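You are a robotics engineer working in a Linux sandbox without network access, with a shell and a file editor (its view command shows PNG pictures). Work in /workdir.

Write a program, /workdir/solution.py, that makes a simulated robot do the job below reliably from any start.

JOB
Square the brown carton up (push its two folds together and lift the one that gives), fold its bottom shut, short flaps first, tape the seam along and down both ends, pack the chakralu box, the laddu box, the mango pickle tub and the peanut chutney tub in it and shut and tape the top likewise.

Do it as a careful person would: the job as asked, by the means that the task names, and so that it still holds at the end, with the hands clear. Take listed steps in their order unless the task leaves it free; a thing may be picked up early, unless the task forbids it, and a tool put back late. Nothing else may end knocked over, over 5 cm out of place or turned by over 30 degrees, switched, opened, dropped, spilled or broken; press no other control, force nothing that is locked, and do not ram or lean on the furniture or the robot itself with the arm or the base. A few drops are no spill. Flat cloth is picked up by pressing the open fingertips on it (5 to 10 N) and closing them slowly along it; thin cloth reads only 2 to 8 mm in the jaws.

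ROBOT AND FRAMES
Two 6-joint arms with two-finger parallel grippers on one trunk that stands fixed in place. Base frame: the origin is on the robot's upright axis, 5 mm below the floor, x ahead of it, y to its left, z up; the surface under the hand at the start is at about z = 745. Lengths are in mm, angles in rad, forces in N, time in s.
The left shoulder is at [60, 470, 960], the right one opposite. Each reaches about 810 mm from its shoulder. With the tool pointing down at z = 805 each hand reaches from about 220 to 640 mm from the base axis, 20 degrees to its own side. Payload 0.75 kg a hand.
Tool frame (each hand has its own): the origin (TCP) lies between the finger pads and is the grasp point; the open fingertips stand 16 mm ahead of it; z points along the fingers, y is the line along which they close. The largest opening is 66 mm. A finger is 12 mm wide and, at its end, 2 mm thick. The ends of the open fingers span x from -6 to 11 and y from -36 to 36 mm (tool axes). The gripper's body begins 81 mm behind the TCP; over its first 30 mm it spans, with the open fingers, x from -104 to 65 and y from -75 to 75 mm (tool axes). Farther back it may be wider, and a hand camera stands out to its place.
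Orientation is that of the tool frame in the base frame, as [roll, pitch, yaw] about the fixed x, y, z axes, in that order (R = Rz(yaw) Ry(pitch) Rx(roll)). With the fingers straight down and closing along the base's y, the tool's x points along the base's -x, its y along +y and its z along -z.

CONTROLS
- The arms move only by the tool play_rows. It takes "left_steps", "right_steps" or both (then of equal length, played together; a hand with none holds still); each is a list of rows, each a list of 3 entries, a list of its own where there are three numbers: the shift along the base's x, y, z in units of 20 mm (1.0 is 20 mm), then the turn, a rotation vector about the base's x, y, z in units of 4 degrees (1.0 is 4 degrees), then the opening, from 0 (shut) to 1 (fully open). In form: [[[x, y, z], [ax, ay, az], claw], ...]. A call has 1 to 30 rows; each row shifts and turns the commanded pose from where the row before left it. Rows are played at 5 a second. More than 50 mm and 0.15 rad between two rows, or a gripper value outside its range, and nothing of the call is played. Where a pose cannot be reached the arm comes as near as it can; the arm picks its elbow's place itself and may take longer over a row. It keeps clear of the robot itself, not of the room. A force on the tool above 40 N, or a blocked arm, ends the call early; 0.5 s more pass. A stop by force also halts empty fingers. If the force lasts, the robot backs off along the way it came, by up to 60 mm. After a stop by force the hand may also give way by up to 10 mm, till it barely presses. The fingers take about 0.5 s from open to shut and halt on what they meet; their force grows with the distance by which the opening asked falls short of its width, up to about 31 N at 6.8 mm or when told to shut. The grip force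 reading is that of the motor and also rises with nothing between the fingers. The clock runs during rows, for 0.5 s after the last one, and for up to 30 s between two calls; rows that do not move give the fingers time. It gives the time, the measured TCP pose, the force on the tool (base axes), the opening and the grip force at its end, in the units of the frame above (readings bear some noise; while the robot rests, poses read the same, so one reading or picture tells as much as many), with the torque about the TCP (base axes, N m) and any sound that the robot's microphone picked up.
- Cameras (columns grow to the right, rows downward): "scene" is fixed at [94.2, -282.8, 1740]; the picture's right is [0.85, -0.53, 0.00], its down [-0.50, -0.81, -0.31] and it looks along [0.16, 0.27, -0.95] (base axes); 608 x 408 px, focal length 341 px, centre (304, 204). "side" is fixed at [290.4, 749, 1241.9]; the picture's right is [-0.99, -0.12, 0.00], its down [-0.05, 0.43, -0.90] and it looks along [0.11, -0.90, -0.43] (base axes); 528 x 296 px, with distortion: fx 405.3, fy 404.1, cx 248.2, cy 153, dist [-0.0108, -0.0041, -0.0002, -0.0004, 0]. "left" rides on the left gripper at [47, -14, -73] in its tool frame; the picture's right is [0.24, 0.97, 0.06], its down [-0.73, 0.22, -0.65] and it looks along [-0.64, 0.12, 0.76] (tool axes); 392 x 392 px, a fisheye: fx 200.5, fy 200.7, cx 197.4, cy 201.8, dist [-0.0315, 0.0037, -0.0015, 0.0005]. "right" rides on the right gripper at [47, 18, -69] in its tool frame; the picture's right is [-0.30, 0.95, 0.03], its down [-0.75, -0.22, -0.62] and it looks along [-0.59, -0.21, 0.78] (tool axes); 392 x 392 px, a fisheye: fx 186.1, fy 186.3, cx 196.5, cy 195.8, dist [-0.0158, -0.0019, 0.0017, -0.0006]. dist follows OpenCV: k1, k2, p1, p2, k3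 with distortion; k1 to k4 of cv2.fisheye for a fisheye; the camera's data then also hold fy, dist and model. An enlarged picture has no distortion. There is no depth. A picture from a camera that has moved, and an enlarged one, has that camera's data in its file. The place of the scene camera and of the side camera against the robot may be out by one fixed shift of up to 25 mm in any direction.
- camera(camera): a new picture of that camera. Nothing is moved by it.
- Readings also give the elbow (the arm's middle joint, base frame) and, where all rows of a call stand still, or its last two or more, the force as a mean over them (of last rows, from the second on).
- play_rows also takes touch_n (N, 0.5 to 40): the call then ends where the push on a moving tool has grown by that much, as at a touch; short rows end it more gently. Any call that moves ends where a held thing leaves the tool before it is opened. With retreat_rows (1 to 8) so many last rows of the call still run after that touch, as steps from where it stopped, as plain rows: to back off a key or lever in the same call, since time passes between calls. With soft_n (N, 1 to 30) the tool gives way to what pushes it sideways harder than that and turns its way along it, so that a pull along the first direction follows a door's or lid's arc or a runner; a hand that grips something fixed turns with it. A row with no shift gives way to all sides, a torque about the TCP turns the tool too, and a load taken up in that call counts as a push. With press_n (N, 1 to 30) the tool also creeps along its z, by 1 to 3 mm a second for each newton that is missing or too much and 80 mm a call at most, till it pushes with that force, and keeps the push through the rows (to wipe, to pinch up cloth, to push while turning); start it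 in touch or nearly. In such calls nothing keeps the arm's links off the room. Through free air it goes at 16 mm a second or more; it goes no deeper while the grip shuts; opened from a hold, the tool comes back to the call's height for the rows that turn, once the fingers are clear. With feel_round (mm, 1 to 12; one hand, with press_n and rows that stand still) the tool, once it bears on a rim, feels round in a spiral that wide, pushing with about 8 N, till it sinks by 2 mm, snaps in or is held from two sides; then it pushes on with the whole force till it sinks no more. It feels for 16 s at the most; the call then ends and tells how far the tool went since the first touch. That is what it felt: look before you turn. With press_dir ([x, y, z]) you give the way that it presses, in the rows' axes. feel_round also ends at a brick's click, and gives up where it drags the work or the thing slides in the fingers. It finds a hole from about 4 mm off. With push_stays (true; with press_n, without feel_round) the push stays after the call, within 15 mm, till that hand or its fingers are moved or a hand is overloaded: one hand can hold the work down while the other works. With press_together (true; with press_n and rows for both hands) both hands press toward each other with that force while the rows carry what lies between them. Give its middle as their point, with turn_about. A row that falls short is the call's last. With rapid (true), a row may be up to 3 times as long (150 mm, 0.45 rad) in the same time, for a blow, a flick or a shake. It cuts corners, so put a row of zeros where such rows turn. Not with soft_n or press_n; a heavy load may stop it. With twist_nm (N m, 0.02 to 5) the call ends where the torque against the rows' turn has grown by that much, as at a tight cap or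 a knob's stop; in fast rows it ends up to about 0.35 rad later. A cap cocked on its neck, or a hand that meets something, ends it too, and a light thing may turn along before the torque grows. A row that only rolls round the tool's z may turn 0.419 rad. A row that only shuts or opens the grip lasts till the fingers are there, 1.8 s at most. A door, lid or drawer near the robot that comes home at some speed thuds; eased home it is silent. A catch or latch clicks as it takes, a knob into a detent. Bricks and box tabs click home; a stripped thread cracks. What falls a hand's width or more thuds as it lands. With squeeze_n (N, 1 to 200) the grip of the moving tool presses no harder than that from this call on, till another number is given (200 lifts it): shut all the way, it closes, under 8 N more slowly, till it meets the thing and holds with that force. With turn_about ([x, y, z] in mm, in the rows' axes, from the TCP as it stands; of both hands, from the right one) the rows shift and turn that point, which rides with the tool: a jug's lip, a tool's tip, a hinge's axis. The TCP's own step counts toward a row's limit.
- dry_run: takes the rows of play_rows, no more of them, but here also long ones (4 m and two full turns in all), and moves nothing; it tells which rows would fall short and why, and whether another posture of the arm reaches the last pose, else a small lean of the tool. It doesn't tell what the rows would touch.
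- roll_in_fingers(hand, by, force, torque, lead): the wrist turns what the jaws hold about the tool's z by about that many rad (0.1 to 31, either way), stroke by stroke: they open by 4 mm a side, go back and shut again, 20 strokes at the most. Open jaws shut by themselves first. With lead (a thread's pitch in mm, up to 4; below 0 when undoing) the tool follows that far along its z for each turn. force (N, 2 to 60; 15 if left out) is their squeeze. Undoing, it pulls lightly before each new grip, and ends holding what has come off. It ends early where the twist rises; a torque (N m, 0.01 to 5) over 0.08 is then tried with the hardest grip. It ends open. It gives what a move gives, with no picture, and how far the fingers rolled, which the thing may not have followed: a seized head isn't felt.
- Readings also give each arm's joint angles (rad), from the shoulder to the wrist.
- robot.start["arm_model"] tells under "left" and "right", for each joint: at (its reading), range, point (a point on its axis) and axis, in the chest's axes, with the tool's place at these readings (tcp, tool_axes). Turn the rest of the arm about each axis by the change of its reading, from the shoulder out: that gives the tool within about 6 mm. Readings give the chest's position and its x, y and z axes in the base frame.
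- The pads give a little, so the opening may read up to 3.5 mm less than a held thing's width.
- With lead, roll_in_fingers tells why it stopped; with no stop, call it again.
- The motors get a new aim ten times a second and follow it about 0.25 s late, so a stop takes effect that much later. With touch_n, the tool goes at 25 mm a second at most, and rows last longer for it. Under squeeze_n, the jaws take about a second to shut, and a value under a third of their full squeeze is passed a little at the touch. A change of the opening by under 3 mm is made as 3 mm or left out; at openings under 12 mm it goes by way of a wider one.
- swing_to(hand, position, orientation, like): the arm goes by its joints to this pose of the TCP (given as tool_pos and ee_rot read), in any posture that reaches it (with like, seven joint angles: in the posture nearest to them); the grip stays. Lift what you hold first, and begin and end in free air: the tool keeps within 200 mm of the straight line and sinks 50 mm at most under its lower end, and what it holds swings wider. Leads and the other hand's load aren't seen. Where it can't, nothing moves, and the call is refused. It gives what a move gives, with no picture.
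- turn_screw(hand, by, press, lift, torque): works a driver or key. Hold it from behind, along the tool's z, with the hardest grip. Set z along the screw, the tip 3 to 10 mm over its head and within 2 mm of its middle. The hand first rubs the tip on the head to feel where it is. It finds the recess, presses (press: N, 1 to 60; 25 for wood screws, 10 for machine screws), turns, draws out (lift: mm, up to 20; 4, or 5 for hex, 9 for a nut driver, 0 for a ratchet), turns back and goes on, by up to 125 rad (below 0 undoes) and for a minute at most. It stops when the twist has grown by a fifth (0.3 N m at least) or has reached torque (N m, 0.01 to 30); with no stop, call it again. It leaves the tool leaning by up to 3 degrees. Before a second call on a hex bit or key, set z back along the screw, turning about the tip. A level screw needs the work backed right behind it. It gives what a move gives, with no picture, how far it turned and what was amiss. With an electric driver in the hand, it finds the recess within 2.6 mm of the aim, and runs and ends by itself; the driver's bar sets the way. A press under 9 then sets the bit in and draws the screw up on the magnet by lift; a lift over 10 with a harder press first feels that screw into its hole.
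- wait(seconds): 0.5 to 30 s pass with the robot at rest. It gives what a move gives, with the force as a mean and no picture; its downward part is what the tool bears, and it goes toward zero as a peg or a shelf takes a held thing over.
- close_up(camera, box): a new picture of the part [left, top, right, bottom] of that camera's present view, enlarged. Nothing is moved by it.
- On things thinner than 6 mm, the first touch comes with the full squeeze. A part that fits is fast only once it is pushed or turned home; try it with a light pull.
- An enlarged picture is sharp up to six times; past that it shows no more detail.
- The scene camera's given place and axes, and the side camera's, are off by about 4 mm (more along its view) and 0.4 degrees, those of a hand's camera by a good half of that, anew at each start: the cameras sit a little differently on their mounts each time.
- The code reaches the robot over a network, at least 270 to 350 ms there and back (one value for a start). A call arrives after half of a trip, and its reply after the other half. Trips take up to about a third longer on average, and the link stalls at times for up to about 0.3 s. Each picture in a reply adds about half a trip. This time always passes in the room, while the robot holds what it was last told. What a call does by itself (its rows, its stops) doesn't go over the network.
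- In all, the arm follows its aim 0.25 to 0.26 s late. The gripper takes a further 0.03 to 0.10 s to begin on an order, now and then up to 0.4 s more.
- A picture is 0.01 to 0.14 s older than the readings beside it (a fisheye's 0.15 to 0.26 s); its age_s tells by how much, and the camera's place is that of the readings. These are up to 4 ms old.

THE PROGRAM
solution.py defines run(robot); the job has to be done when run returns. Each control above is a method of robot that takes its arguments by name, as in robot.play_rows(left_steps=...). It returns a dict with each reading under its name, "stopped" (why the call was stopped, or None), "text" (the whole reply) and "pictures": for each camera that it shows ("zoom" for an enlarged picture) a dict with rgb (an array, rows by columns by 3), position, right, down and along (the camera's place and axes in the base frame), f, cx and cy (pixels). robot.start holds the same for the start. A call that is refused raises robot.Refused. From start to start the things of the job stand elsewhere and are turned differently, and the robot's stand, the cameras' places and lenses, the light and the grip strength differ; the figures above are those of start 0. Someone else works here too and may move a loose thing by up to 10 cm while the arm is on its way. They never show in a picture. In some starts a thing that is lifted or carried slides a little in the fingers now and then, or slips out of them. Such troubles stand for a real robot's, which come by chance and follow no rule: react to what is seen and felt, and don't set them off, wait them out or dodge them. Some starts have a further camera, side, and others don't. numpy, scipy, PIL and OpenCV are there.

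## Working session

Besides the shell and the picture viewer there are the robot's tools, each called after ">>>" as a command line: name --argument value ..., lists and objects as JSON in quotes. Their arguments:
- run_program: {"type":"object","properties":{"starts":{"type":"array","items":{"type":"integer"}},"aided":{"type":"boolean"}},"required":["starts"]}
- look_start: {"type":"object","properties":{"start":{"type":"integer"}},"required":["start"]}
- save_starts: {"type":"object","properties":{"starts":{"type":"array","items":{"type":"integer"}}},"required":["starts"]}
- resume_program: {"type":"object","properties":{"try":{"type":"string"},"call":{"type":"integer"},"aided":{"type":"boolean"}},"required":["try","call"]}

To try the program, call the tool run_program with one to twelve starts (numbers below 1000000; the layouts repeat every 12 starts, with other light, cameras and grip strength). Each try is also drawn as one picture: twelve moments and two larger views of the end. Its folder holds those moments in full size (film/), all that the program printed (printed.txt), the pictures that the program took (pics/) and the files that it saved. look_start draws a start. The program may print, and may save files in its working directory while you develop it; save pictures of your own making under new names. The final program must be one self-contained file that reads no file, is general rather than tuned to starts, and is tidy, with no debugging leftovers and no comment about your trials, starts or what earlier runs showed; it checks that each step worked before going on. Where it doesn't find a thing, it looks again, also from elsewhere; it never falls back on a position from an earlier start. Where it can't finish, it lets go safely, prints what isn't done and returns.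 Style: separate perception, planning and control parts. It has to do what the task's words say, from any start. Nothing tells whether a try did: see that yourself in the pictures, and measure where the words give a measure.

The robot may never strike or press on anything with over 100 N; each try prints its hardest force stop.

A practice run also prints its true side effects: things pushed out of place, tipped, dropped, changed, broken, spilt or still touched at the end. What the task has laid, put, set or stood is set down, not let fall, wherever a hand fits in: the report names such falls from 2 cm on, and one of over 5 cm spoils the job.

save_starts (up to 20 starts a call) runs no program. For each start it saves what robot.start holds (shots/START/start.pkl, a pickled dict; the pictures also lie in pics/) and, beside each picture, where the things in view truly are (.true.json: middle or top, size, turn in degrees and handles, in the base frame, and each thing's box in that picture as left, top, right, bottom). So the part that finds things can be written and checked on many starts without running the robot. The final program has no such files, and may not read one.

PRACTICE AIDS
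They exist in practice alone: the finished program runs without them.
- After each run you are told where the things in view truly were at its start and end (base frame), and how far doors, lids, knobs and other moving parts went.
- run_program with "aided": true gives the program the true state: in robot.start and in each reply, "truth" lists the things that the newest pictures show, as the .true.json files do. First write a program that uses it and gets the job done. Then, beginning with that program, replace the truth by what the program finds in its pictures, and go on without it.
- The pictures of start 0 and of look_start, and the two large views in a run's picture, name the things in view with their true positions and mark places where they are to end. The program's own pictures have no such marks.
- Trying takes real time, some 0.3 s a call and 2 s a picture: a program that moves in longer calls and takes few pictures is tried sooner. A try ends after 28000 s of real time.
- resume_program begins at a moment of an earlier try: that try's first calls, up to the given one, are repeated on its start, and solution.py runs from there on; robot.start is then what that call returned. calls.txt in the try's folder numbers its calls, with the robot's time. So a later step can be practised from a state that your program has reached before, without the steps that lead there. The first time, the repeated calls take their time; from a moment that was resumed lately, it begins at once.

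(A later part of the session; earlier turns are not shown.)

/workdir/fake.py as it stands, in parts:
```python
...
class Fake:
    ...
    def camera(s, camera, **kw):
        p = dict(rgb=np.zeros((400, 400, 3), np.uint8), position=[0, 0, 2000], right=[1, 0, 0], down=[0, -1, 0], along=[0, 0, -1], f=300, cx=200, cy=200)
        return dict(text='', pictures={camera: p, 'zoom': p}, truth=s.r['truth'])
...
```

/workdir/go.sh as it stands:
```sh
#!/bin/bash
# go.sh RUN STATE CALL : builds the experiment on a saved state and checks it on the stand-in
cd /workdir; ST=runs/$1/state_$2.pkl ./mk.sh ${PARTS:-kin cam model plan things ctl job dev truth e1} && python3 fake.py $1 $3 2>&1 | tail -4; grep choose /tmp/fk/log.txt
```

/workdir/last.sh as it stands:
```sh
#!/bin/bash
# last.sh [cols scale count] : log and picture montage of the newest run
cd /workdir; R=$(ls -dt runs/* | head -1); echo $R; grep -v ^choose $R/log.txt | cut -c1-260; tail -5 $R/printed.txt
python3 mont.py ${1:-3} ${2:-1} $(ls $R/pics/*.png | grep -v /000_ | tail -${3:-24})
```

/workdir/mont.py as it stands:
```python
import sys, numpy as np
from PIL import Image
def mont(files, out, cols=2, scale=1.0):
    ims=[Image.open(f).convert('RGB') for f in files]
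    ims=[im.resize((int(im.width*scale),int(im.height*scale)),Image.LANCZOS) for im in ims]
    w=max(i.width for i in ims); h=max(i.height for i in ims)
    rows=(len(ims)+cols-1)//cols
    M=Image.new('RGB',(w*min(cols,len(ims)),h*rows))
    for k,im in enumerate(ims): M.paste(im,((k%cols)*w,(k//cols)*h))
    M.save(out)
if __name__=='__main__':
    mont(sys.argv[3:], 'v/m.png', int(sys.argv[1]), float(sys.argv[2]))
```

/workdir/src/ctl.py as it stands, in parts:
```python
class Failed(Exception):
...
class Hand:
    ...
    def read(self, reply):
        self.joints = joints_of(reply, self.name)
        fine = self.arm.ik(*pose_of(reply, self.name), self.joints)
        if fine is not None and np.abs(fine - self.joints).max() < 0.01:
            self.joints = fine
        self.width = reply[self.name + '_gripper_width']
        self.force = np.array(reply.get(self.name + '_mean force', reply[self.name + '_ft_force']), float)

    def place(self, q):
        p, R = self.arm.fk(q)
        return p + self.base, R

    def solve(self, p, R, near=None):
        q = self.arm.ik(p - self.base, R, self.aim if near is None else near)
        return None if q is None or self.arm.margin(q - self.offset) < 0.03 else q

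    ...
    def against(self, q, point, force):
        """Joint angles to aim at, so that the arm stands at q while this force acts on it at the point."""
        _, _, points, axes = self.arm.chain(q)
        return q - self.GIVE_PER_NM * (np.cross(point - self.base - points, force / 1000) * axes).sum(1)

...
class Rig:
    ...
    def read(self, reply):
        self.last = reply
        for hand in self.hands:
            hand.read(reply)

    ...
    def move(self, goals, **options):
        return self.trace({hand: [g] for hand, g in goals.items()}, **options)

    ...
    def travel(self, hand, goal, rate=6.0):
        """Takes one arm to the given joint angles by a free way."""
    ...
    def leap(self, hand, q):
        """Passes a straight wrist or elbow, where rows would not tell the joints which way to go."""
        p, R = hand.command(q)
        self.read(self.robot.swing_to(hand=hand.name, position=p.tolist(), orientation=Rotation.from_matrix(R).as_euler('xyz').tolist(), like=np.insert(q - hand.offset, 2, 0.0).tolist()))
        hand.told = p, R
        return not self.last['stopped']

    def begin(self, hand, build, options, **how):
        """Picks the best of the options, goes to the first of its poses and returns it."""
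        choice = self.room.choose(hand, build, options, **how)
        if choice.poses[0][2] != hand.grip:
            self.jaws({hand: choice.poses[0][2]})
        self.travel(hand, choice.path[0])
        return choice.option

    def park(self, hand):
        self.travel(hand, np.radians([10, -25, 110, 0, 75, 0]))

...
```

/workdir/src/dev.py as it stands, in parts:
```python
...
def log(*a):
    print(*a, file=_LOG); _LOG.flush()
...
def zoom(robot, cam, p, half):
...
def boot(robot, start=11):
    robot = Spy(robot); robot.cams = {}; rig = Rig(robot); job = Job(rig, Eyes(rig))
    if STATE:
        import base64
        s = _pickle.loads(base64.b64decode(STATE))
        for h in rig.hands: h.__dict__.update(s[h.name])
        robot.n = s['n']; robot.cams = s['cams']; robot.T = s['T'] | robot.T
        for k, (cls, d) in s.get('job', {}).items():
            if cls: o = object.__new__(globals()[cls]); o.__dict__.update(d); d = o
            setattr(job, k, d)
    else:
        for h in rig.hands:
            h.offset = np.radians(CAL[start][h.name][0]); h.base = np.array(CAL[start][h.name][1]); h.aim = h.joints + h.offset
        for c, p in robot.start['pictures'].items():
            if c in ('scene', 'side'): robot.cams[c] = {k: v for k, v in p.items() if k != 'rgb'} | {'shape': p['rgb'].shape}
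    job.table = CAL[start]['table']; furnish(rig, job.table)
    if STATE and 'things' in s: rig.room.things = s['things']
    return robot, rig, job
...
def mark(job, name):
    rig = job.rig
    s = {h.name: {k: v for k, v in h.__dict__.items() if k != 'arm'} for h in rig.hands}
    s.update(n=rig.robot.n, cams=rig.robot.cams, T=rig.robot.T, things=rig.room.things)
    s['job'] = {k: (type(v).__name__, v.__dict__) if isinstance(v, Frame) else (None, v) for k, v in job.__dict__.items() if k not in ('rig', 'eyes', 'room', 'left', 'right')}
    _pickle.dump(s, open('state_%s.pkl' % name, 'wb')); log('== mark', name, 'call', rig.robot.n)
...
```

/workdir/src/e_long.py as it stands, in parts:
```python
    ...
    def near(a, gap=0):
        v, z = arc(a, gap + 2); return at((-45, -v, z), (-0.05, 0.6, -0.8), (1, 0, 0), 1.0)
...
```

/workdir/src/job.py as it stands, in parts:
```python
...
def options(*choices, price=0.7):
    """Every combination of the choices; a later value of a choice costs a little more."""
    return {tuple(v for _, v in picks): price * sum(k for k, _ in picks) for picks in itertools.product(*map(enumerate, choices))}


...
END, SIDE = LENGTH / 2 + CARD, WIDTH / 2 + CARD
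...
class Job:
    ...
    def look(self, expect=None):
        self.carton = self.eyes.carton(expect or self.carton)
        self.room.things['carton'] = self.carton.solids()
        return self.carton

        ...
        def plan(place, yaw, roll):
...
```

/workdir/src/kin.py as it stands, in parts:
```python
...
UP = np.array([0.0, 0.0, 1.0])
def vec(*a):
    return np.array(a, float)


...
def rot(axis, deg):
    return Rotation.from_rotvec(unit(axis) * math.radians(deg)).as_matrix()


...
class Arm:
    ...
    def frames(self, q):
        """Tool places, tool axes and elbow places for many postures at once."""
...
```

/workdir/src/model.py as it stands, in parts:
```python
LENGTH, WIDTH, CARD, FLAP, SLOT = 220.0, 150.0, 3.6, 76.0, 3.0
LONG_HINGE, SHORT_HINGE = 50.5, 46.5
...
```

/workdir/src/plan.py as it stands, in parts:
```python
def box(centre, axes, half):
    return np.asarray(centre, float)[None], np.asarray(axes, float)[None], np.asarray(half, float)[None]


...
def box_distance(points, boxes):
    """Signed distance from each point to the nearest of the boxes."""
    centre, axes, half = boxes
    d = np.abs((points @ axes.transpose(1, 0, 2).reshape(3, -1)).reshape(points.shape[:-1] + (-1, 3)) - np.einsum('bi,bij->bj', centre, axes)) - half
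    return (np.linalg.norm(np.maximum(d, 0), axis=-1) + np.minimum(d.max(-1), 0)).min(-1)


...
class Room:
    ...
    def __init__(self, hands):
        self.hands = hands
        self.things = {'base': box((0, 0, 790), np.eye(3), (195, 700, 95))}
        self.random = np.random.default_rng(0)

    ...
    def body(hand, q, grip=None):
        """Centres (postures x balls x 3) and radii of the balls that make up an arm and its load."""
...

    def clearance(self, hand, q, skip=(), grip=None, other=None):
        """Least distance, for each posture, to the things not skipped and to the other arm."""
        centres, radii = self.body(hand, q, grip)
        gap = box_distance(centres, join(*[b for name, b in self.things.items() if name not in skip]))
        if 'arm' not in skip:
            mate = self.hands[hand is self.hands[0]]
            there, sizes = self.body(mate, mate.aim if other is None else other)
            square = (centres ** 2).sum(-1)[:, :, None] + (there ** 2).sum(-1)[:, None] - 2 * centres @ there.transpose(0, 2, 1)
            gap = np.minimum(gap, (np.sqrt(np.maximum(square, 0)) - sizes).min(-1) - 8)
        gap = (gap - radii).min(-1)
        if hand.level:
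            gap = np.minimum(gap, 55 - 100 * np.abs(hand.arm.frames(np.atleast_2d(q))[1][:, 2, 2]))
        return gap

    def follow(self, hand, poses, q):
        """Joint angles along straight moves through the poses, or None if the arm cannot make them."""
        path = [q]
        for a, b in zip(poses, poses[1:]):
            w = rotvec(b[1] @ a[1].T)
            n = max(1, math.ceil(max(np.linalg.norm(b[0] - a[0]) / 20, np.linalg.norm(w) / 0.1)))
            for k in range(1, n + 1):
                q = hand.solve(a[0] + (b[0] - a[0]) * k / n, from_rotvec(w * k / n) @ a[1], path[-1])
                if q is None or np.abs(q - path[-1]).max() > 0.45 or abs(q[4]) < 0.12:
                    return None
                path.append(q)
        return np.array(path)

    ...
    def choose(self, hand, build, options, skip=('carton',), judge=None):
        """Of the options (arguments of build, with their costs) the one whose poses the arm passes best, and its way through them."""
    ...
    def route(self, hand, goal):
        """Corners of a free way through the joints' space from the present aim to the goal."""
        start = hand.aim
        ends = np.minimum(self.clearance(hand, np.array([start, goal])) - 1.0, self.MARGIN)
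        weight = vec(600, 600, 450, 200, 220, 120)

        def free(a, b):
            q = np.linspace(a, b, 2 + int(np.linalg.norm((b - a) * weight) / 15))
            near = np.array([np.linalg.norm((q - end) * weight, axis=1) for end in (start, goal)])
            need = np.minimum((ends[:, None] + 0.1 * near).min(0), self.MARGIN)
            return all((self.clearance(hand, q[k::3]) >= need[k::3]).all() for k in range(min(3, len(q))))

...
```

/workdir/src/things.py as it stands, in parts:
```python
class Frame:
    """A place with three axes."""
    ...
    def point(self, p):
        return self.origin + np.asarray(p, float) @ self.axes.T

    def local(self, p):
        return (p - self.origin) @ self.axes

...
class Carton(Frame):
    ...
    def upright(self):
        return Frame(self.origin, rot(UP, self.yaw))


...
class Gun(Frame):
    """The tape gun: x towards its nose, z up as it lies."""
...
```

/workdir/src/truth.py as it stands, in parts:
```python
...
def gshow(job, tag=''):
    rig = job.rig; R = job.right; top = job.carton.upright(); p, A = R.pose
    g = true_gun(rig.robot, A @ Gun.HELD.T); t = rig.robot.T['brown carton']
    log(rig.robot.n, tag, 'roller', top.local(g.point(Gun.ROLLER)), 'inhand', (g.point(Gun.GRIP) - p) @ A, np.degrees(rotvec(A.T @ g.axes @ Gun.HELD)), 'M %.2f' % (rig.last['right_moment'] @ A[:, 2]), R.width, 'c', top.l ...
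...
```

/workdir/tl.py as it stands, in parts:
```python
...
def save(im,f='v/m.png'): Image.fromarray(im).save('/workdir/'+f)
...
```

View /workdir/runs/069_start11/film.png

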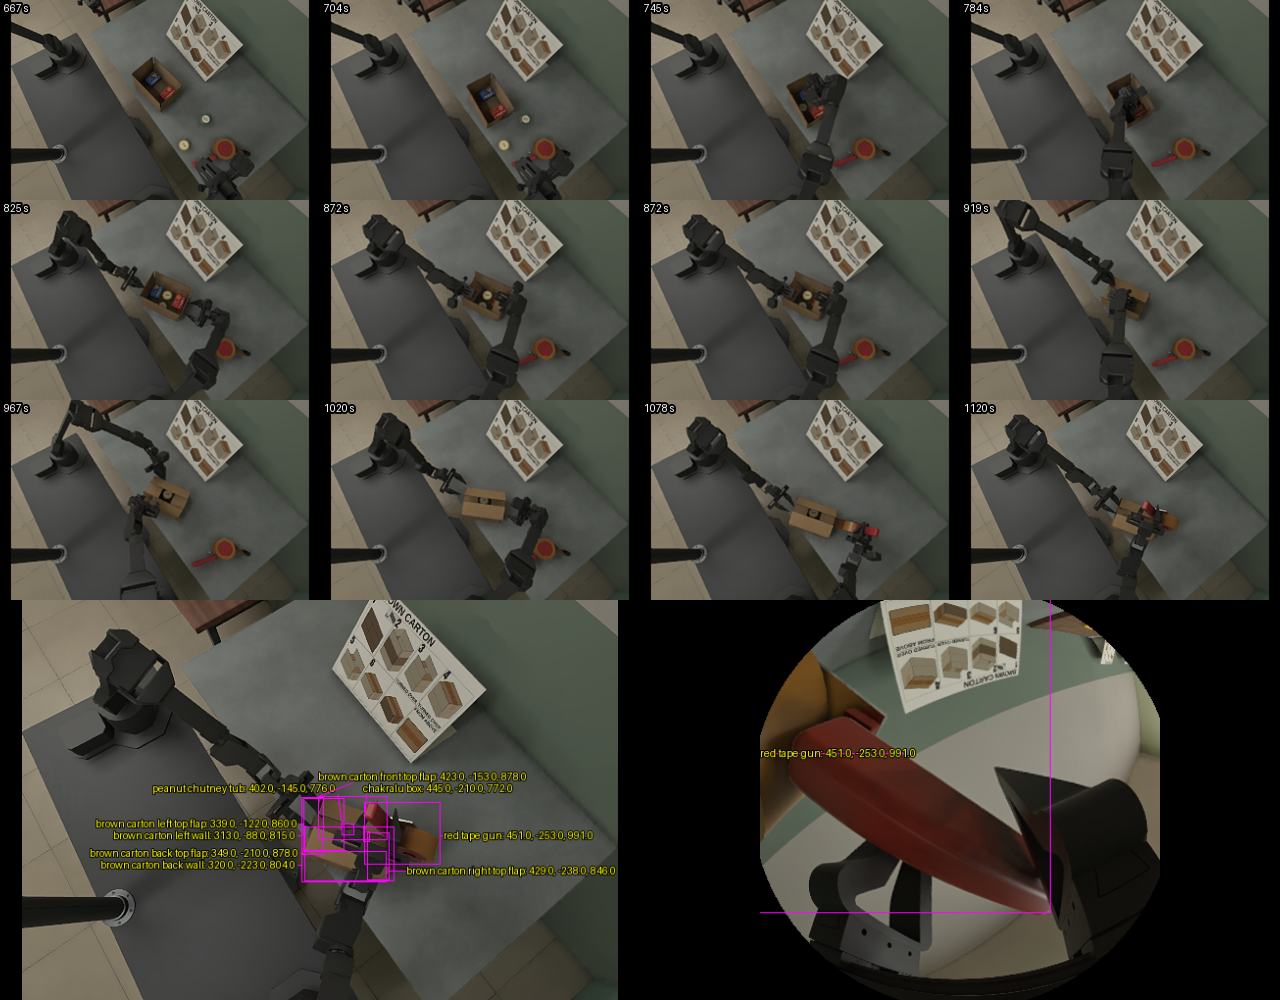

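```bash
cd /workdir
python3 - <<'E'
s=open('src/plan.py').read()
s=s.replace("box((0, 0, 790), np.eye(3), (195, 700, 95))","box((0, 0, 740), np.eye(3), (188, 700, 95))")
a=s.index("    def clearance("); b=s.index("    def follow(")
s=s[:a]+'''    def gaps(self, hand, q, skip=(), grip=None, other=None):
        """Distances (postures x things) to the things not skipped and to the other arm."""
        centres, radii = self.body(hand, q, grip)
        gaps = [box_distance(centres, b) for name, b in self.things.items() if name not in skip]
        if 'arm' not in skip:
            mate = self.hands[hand is self.hands[0]]
            there, sizes = self.body(mate, mate.aim if other is None else other)
            square = (centres ** 2).sum(-1)[:, :, None] + (there ** 2).sum(-1)[:, None] - 2 * centres @ there.transpose(0, 2, 1)
            gaps.append((np.sqrt(np.maximum(square, 0)) - sizes).min(-1) - 8)
        gaps = [(gap - radii).min(-1) for gap in gaps]
        if hand.level:
            gaps.append(55 - 100 * np.abs(hand.arm.frames(np.atleast_2d(q))[1][:, 2, 2]))
        return np.column_stack(gaps)

    def clearance(self, *what, **how):
        return self.gaps(*what, **how).min(1)

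'''+s[b:]
s=s.replace("ends = np.minimum(self.clearance(hand, np.array([start, goal])) - 1.0, self.MARGIN)","ends = np.minimum(self.gaps(hand, np.array([start, goal])) - 1.0, self.MARGIN)")
s=s.replace("need = np.minimum((ends[:, None] + 0.1 * near).min(0), self.MARGIN)\n            return all((self.clearance(hand, q[k::3])","need = np.minimum((ends[:, None] + 0.1 * near[..., None]).min(0), self.MARGIN)\n            return all((self.gaps(hand, q[k::3])")
open('src/plan.py','w').write(s)
s=open('src/dev.py').read()
s=s.replace("rig.room.things = s['things']","rig.room.things = s['things'] | {'base': rig.room.things['base']}")
open('src/dev.py','w').write(s)
E
cat > src/e1.py <<'E'
def run(robot):
    robot, rig, job = boot(robot); L, R = rig.hands; top = job.look().upright()
    W, H = END + 12, LONG_HINGE + CARD / 2 + 12
    seat = Frame(-Gun.GRIP @ Gun.HELD, Gun.HELD.T)
    def poses(track):
        out, q = [], vec(0.5, 0, 2, 0, -0.8, 0)
        for u, z, pitch, fu, fz in track:
            roller, force = top.point((u, 0, z)), top.axes @ vec(fu, 0, fz)
            axes = top.axes @ rot((0, 1, 0), pitch) @ rot(X, 90) @ seat.axes.T
            p = roller - axes @ seat.point(Gun.ROLLER)
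            q = R.solve(p, axes @ rot(UP, -3.5e-3 * np.cross(roller - p, force) @ axes[:, 2]), q)
            out.append((*R.place(R.against(q, roller, force)), 0.0))
        return out
    def go(track):
        for t, pose in zip(track, poses(track)):
            if not rig.move({R: pose}, speed=20, turn=12): raise Failed('stop')
            gshow(job, np.round(t))
    brace = lambda gap, sign, down: top.tool((-END - gap, 0, 28), (1, 0, -down), (0, sign, 0), 1.0)
    P = 150
    ready = [(W + 30, 0, P, 0, 0)]
    wall = [(W, 0, P, f, 0) for f in (0, 3, 5, 8)] + [(W, z, P, 8, -1) for z in range(0, 47, 5)] + [(W, 50, P, 0, 0), (W + 3, 62, 130, 0, 0), (110, 72, 100, 0, 0), (104, H + 3, 84, 0, 0)]
    wall += [(u, H, 82, 0.7, 5) for u in (102, 85, 65)] + [(65, H + 20, 82, 0, 0), (65, H + 130, 82, 0, 0)]
    rig.park(L)
    rig.begin(R, lambda: poses(ready + wall), {(): 0})
    how = rig.begin(L, lambda *o: [brace(20, *o), brace(-8, *o)], options((1, -1), (0.6, 0.9, 0.3)))
    top = job.look().upright(); robot.camera(camera='right')
    tool = Frame(*R.pose)
    gun = job.eyes.held_gun(Gun(tool.point(seat.origin), tool.axes @ seat.axes))
    seat = Frame(tool.local(gun.origin), tool.axes.T @ gun.axes)
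    rig.move({L: brace(0, *how)}, speed=30); mark(job, 'ready')
    go(ready + wall); job.look()
    rig.travel(R, rig.room.choose(R, lambda: poses([(W + 60, 0, P, 0, 0)]), {(): 0}).path[0]); robot.camera(camera='right'); robot.camera(camera='left'); job.look()
E
./go.sh 062_start11 taped 150 | tail
```

```text
  File "solution.py", line 61, in chain
    a = np.asarray(q) * self.signs
        ~~~~~~~~~~~~~~^~~~~~~~~~~~
TypeError: unsupported operand type(s) for *: 'NoneType' and 'float'
choose right () gap 26 ease 0.22 [  7.  36. 106. -30. -61.  78.] [ 43.  -3.  98.  11. -13. -19.] 
choose left (1, 0.6) gap 19 ease 0.33 [ 63.  13. 127.  32. -21. -23.] [ 62.  17. 120.  33. -19. -26.] 
```

>>> resume_program --try "062_start11" --call 150 --aided true

```text
start 11: the program ran to its end; ended at 527 s after 43 calls; force stops 0; side effects: parcel left is still touched; parcel gun is still touched; picture: runs/070_start11/film.png
truly, at the start (base frame, mm): brown carton middle [446.0, 51.0, 744.0], turned -79.0 degrees; chakralu box middle [569.0, 262.0, 762.0], turned -157.0 degrees; brown carton inside top [402.0, 43.0, 820.0], turned -79.0 degrees; laddu box middle [435.0, 315.0, 760.0], turned -155.0 degrees; mango pickle tub middle [531.0, -264.0, 761.0], turned -56.0 degrees; peanut chutney tub middle [350.0, -313.0, 761.0], turned -83.0 degrees; brown carton back bottom flap middle [386.0, -113.0, 753.0], turned to 0.0 degrees (shut 90.0, open 0.0); brown carton back wall middle [474.0, -96.0, 753.0], turned to 178.0 degrees (shut 90.0, open 0.0); brown carton left bottom flap middle [356.0, 70.0, 750.0], turned to 0.0 degrees (shut 90.0, open 0.0); brown carton front bottom flap middle [359.0, 35.0, 744.0], turned to 0.0 degrees (shut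 90.0, open 0.0); brown carton left wall middle [440.0, 85.0, 750.0], turned to 2.0 degrees (shut 90.0, open 0.0); brown carton back top flap middle [561.0, -80.0, 753.0], turned to 0.0 degrees (shut 90.0, open 0.0); brown carton left top flap middle [523.0, 101.0, 750.0], turned to 0.0 degrees (shut 90.0, open 0.0); brown carton front top flap middle [533.0, 67.0, 744.0], turned to 0.0 degrees (shut 90.0, open 0.0); red tape gun middle [482.0, -432.0, 771.0], turned -3.0 degrees
truly, at the end (base frame, mm): brown carton middle [343.0, -116.0, 868.0], turned -51.0 degrees; chakralu box middle [569.0, 262.0, 762.0], turned -157.0 degrees; brown carton inside top [402.0, -68.0, 913.0], turned -51.0 degrees; laddu box middle [435.0, 315.0, 760.0], turned -155.0 degrees; mango pickle tub middle [534.0, -264.0, 761.0], turned -56.0 degrees; peanut chutney tub middle [350.0, -313.0, 761.0], turned -83.0 degrees; brown carton left wall middle [331.0, 19.0, 868.0], turned to 90.0 degrees (shut 90.0, open 0.0); brown carton left bottom flap middle [355.0, -11.0, 915.0], turned to 89.9 degrees (shut 90.0, open 0.0); red tape gun middle [616.0, -313.0, 895.0], turned 128.0 degrees; brown carton left top flap middle [331.0, 19.0, 783.0], turned to 0.0 degrees (shut 90.0, open 0.0); brown carton back bottom flap middle [432.0, -43.0, 919.0], turned to 90.2 degrees (shut 90.0, open 0.0); brown carton front bottom flap middle [372.0, -92.0, 919.0], turned to 90.1 degrees (shut 90.0, open 0.0); brown carton back wall middle [462.0, -19.0, 868.0], turned to 90.0 degrees (shut 90.0, open 0.0); brown carton back top flap middle [461.0, -19.0, 779.0], turned to 0.4 degrees (shut 90.0, open 0.0); brown carton front top flap middle [344.0, -116.0, 779.0], turned to 1.2 degrees (shut 90.0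, open 0.0); brown carton right bottom flap middle [449.0, -124.0, 915.0], turned to 89.9 degrees (shut 90.0, open 0.0)
truly, parts that move: brown carton back bottom flap turns from 90 (shut) to 0 (open) degrees: 0 at the start, 0 to 90.3 on the way, 90.2 at the end; brown carton back wall turns from 90 (shut) to 0 (open) degrees: 178 at the start, 90 to 178 on the way, 90 at the end; brown carton left bottom flap turns from 90 (shut) to 0 (open) degrees: 0 at the start, 0 to 90 on the way, 89.9 at the end; brown carton front bottom flap turns from 90 (shut) to 0 (open) degrees: 0 at the start, 0 to 90.2 on the way, 90.1 at the end; brown carton left wall turns from 90 (shut) to 0 (open) degrees: 2 at the start, 2 to 90 on the way, 90 at the end; brown carton back top flap turns from 90 (shut) to 0 (open) degrees: 0 at the start, 0 to 0.4 on the way, 0.4 at the end; brown carton left top flap turns from 90 (shut) to 0 (open) degrees: 0 at the start, 0 to 0 on the way, 0 at the end; brown carton front top flap turns from 90 (shut) to 0 (open) degrees: 0 at the start, 0 to 1.7 on the way, 1.2 at the end
```

```bash
cd /workdir && ./last.sh 4 1 8
```

```text
runs/070_start11
#151 carton [404.2 -61.1 868.1] az -50.3 up [0.0, -0.0, 1.0] skew 90 [[90, 90, 90, 90], [1, 0, 0, 0]] n 10
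#160 carton [404.2 -61.2 868.1] az -50.3 up [0.0, -0.0, 1.0] skew 90 [[90, 90, 90, 90], [2, 0, 0, 0]] n 10
== mark ready call 163
164 [156.   0. 150.   0.   0.] roller [158.2   1.1   1.5] inhand [ 0.5 -1.6  0.4] [ 0.4 -1.6  0.1] M -0.20 21.8 c [  4.  -76.3] -0.7 
165 [126.   0. 150.   0.   0.] roller [128.8   0.2   4.6] inhand [ 0.  -1.9  0.1] [-0.3 -1.5  0.6] M -0.25 21.8 c [  4.  -76.3] -0.7 
166 [126.   0. 150.   3.   0.] roller [129.3   0.5   1. ] inhand [ 0.3 -2.2  0.6] [-0.2 -1.5 -0.7] M -0.59 21.8 c [  3.4 -77.1] -0.7 rip
167 [126.   0. 150.   5.   0.] roller [127.9   0.3   1. ] inhand [-0.1 -2.   0.7] [-0.2 -1.8 -1.1] M -0.68 21.8 c [  2.1 -78.6] 0.3 
168 [126.   0. 150.   8.   0.] roller [125.1  -4.1  -7.9] inhand [ 0.1 -2.1  0.3] [-1.  -1.4 -3.6] M -0.84 22.6 c [  1.6 -80.8] -0.7 
169 [126.   0. 150.   8.  -1.] roller [126.4  -3.1 -10.5] inhand [-0.4 -1.9  0.1] [-1.  -1.1 -5.8] M -0.98 22.6 c [  1.6 -80.8] -0.7 
170 [126.   5. 150.   8.  -1.] roller [126.2  -3.9  -9.4] inhand [ 0.2 -1.9  0.3] [-1.4 -0.7 -6.4] M -1.02 22.9 c [  1.6 -80.8] -0.7 
171 [126.  10. 150.   8.  -1.] roller [125.7  -5.5  -8.3] inhand [ 0.6 -1.5  0.2] [-2.1 -0.6 -7.1] M -0.94 23.3 c [  1.  -81.6] -0.7 
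172 [126.  15. 150.   8.  -1.] roller [126.4  -7.   -7.1] inhand [ 1.  -1.5  0.6] [-2.6 -0.2 -7.8] M -0.97 23.3 c [  1.  -81.6] -0.7 
173 [126.  20. 150.   8.  -1.] roller [127.1  -4.6  -0.9] inhand [ 0.6 -1.2  0.9] [-2.1 -0.8 -8. ] M -0.99 23.3 c [  1.  -81.6] -0.7 
174 [126.  25. 150.   8.  -1.] roller [127.1  -4.6   3.1] inhand [ 0.7 -1.7  0.7] [-2.2 -0.8 -8. ] M -0.98 23.7 c [  1.7 -82.2] -0.7 
175 [126.  30. 150.   8.  -1.] roller [128.6  -6.7   7.3] inhand [ 0.6 -1.6  0.4] [-2.6 -0.1 -8.6] M -1.01 23.7 c [  2.4 -81.5] -0.7 
176 [126.  35. 150.   8.  -1.] roller [129.5  -6.5   9.7] inhand [ 1.  -1.6  0.5] [-2.6 -0.3 -9.6] M -1.02 23.7 c [  1.7 -82.2] 0.3 
177 [126.  40. 150.   8.  -1.] roller [129.1  -6.5  16.7] inhand [ 0.4 -1.3  0.8] [-2.3 -0.2 -9.4] M -1.08 23.7 c [  3.2 -82.1] 0.3 rip
178 [126.  45. 150.   8.  -1.] roller [129.1  -6.5  20.7] inhand [ 0.9 -1.1  0.8] [-2.7 -0.2 -9.6] M -1.03 23.7 c [  3.2 -82.1] 0.3 
179 [126.  50. 150.   0.   0.] roller [143.6  -0.6  23.4] inhand [ 0.6 -1.5  0.4] [-2.1 -0.9 -9.7] M -0.17 24.1 c [  3.2 -82.1] -0.7 
180 [129.  62. 130.   0.   0.] roller [140.1  -0.9  50.5] inhand [ 2.6 -0.9  1.4] [-2.1 -1.  -3.8] M -0.16 22.2 c [  3.2 -82.1] -0.7 
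182 [110  72 100   0   0] roller [111.9   2.8  71.1] inhand [ 2.5 -0.6  2.4] [-0.5 -2.  -0.9] M -0.01 21.8 c [  3.2 -82.1] -0.7 
183 [104.  67.  84.   0.   0.] roller [103.4   4.6  67.8] inhand [2.7 0.4 3. ] [-0.3 -1.8 -0.4] M 0.12 21.8 c [  3.2 -82.1] -0.7 
184 [102.  64.  82.   1.   5.] roller [102.4   3.9  64.8] inhand [2.7 0.5 2.8] [-0.6 -1.9 -0.4] M 0.03 21.8 c [  3.2 -82.1] -0.7 rip
185 [85. 64. 82.  1.  5.] roller [87.5  1.  64.5] inhand [2.6 0.2 2.6] [-0.1 -0.9 -0.3] M -0.24 21.8 c [  3.2 -82.1] -0.7 rip
186 [65. 64. 82.  1.  5.] roller [66.2  0.4 64.5] inhand [2.4 0.7 2.5] [-0.1 -0.8 -0.6] M -0.13 21.8 c [  3.2 -82.1] -0.7 rip
187 [65. 84. 82.  0.  0.] roller [63.6  1.1 84.7] inhand [2.6 1.  2.9] [-1.1 -1.1 -0. ] M 0.15 21.8 c [  3.2 -82.1] -0.7 
#188 play_rows heard: snap
188 [ 65. 194.  82.   0.   0.] roller [ 64.4   0.5 194.7] inhand [ 2.9 -0.3  3.8] [-0.9 -1.  -0.3] M 0.10 21.8 c [  3.2 -82.1] -0.7 snap
#189 carton [402.1 -67.4 868.1] az -50.5 up [0.0, 0.0, 1.0] skew 90 [[90, 90, 90, 90], [1, 0, 0, 0]] n 10
#193 carton [402.2 -67.5 868.1] az -50.5 up [0.0, 0.0, 1.0] skew 90 [[90, 90, 90, 90], [1, 0, 0, 0]] n 10
```

View /workdir/v/m.png

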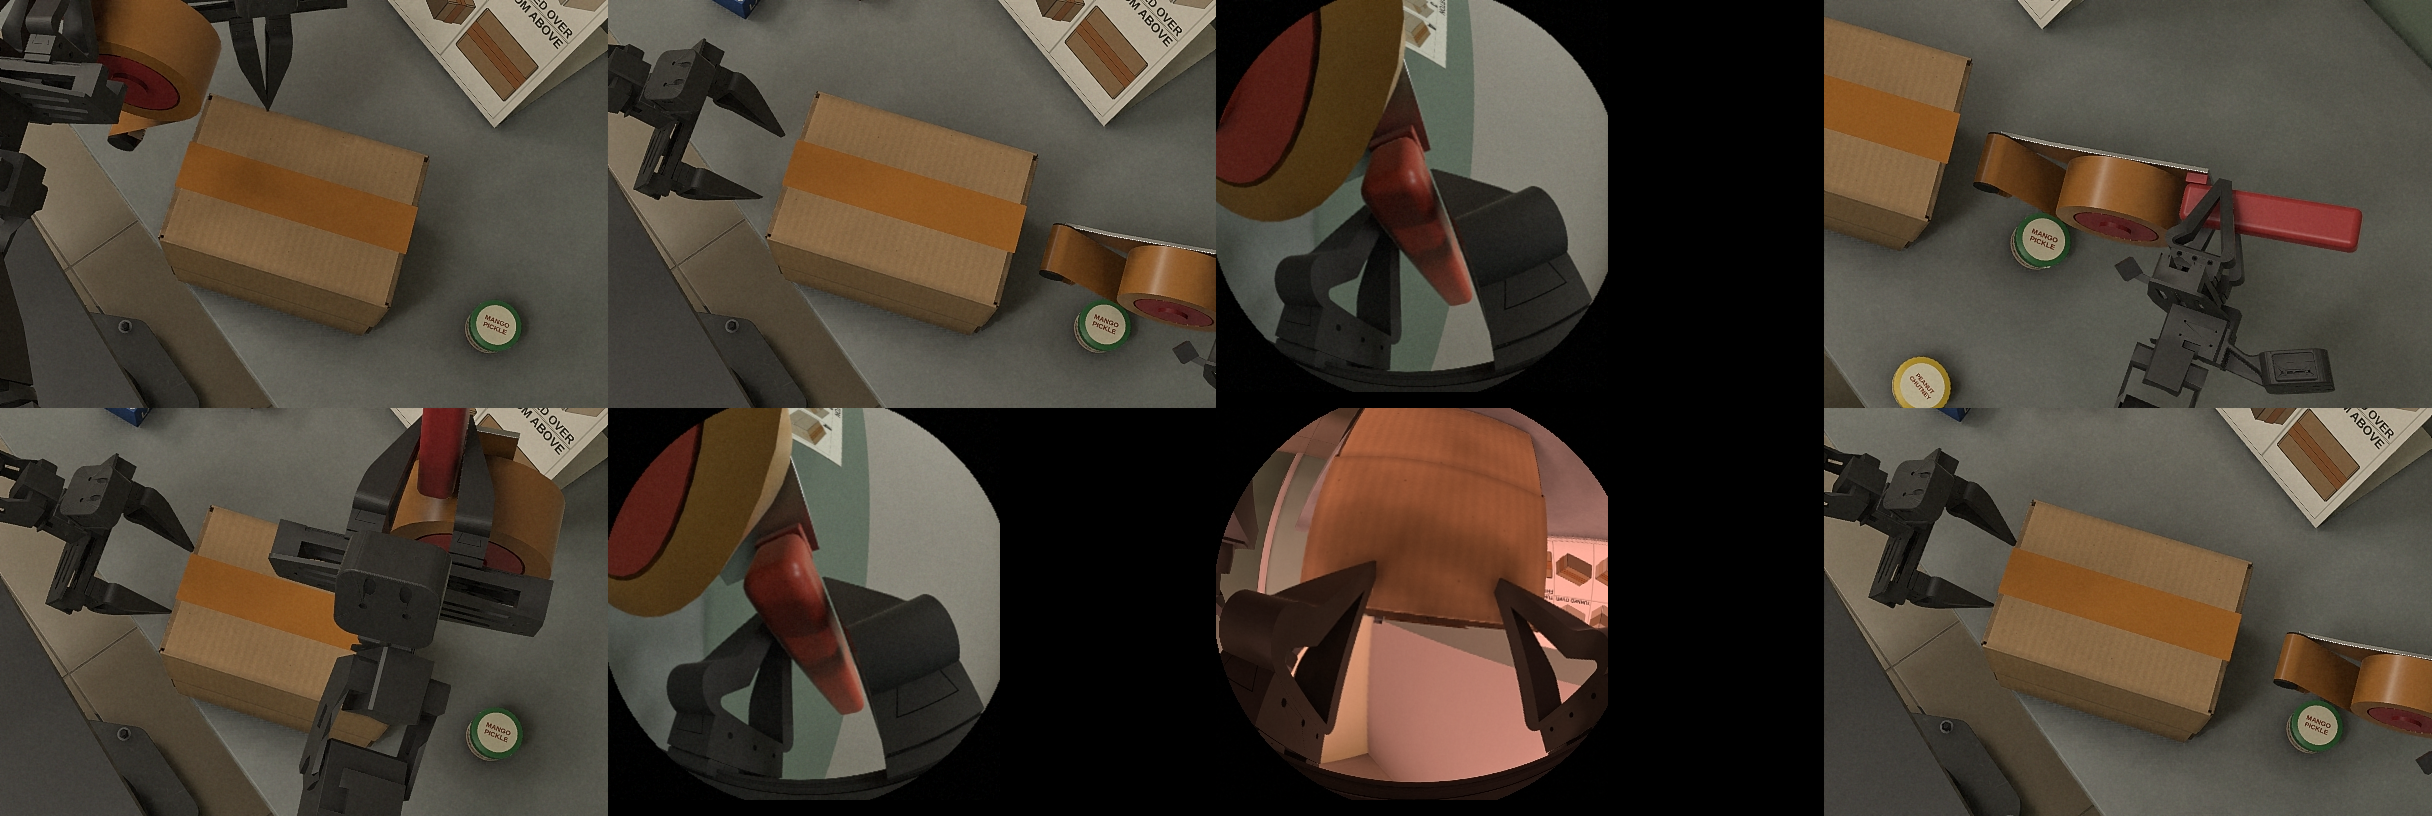

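```bash
cd /workdir && ls runs/070_start11/pics/*.png | tail -8; ls runs/063_start11/pics/*.png; python3 - <<'E'
from tl import *
fs=sorted(glob.glob('runs/070_start11/pics/*left.png'))[-1:]+[f for f in sorted(glob.glob('runs/063_start11/pics/*.png')) if 'left' in f or 'right' in f][-2:]
rows=[]
for f in fs:
    im=np.array(Image.open(f).convert('RGB')).astype(np.float32); g=cv2.GaussianBlur(im,(0,0),1.2)+2
    s=np.log(g[...,0]/g[...,2]); lo,hi=np.percentile(s[60:200,130:260],(1,99.5))
    rows.append(np.vstack([np.clip(im*1.5,0,255),np.repeat(np.clip((s-lo)/(hi-lo)*200+20,0,255)[...,None],3,2)]))
save(np.hstack(rows).astype(np.uint8))
E
```

```text
runs/070_start11/pics/194_zoom.png
runs/070_start11/pics/204_zoom.png
runs/070_start11/pics/205_right.png
runs/070_start11/pics/206_zoom.png
runs/070_start11/pics/235_zoom.png
runs/070_start11/pics/237_right.png
runs/070_start11/pics/238_left.png
runs/070_start11/pics/239_zoom.png
runs/063_start11/pics/192_zoom.png
runs/063_start11/pics/204_zoom.png
runs/063_start11/pics/208_right.png
runs/063_start11/pics/215_zoom.png
runs/063_start11/pics/225_zoom.png
```

View /workdir/v/m.png

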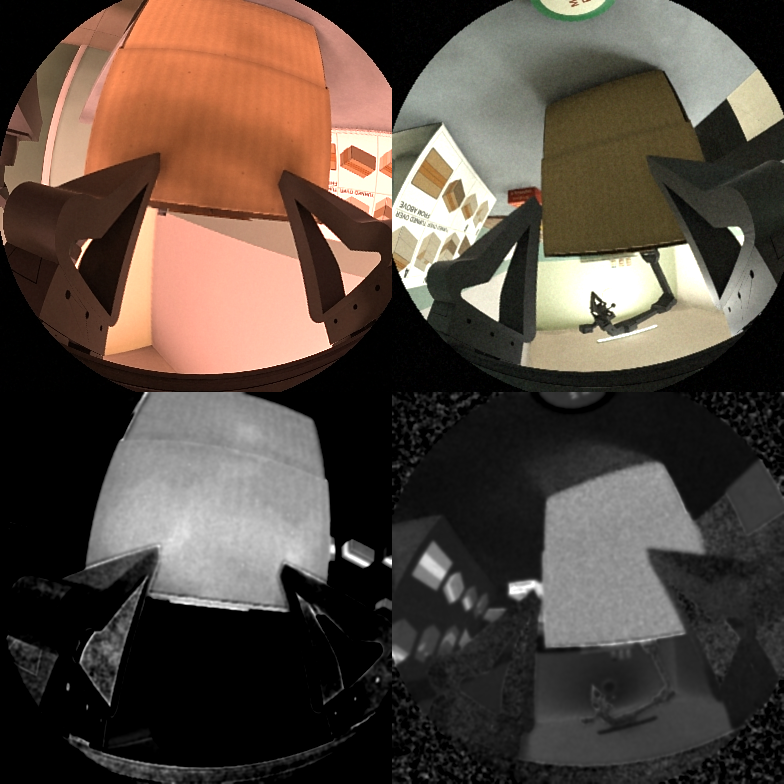

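```bash
cd /workdir && python3 - <<'E'
from tl import *
ims=[]
for r in ('035','036','037','054','058','059','060','061','062'):
    fs=[]
    for f in sorted(glob.glob(f'runs/{r}_start11/pics/*zoom.png')):
        d=json.load(open(f[:-4]+'.json'))
        if d['position'][2]<1500: fs.append(f)
    oth=[f for f in sorted(glob.glob(f'runs/{r}_start11/pics/*.png')) if 'zoom' not in f]
    print(r,[os.path.basename(f) for f in fs],[os.path.basename(f) for f in oth])
    for f in fs[-1:]+oth[-1:]:
        im=cv2.resize(np.clip(np.array(Image.open(f).convert('RGB'))*1.5,0,255).astype(np.uint8),(480,320)); cv2.putText(im,r,(5,20),0,0.7,(255,255,0),2); ims.append(im)
while len(ims)%3: ims.append(ims[0]*0)
save(np.vstack([np.hstack(ims[i:i+3]) for i in range(0,len(ims),3)]))
E
```

```text
035 [] ['187_right.png']
036 ['200_zoom.png', '202_zoom.png', '204_zoom.png', '206_zoom.png', '208_zoom.png'] ['189_right.png']
037 [] []
054 ['173_zoom.png'] []
058 ['176_zoom.png'] []
059 ['193_zoom.png'] []
060 [] ['146_right.png', '147_left.png']
061 ['185_zoom.png', '186_zoom.png'] ['187_left.png']
062 ['190_zoom.png'] []
```

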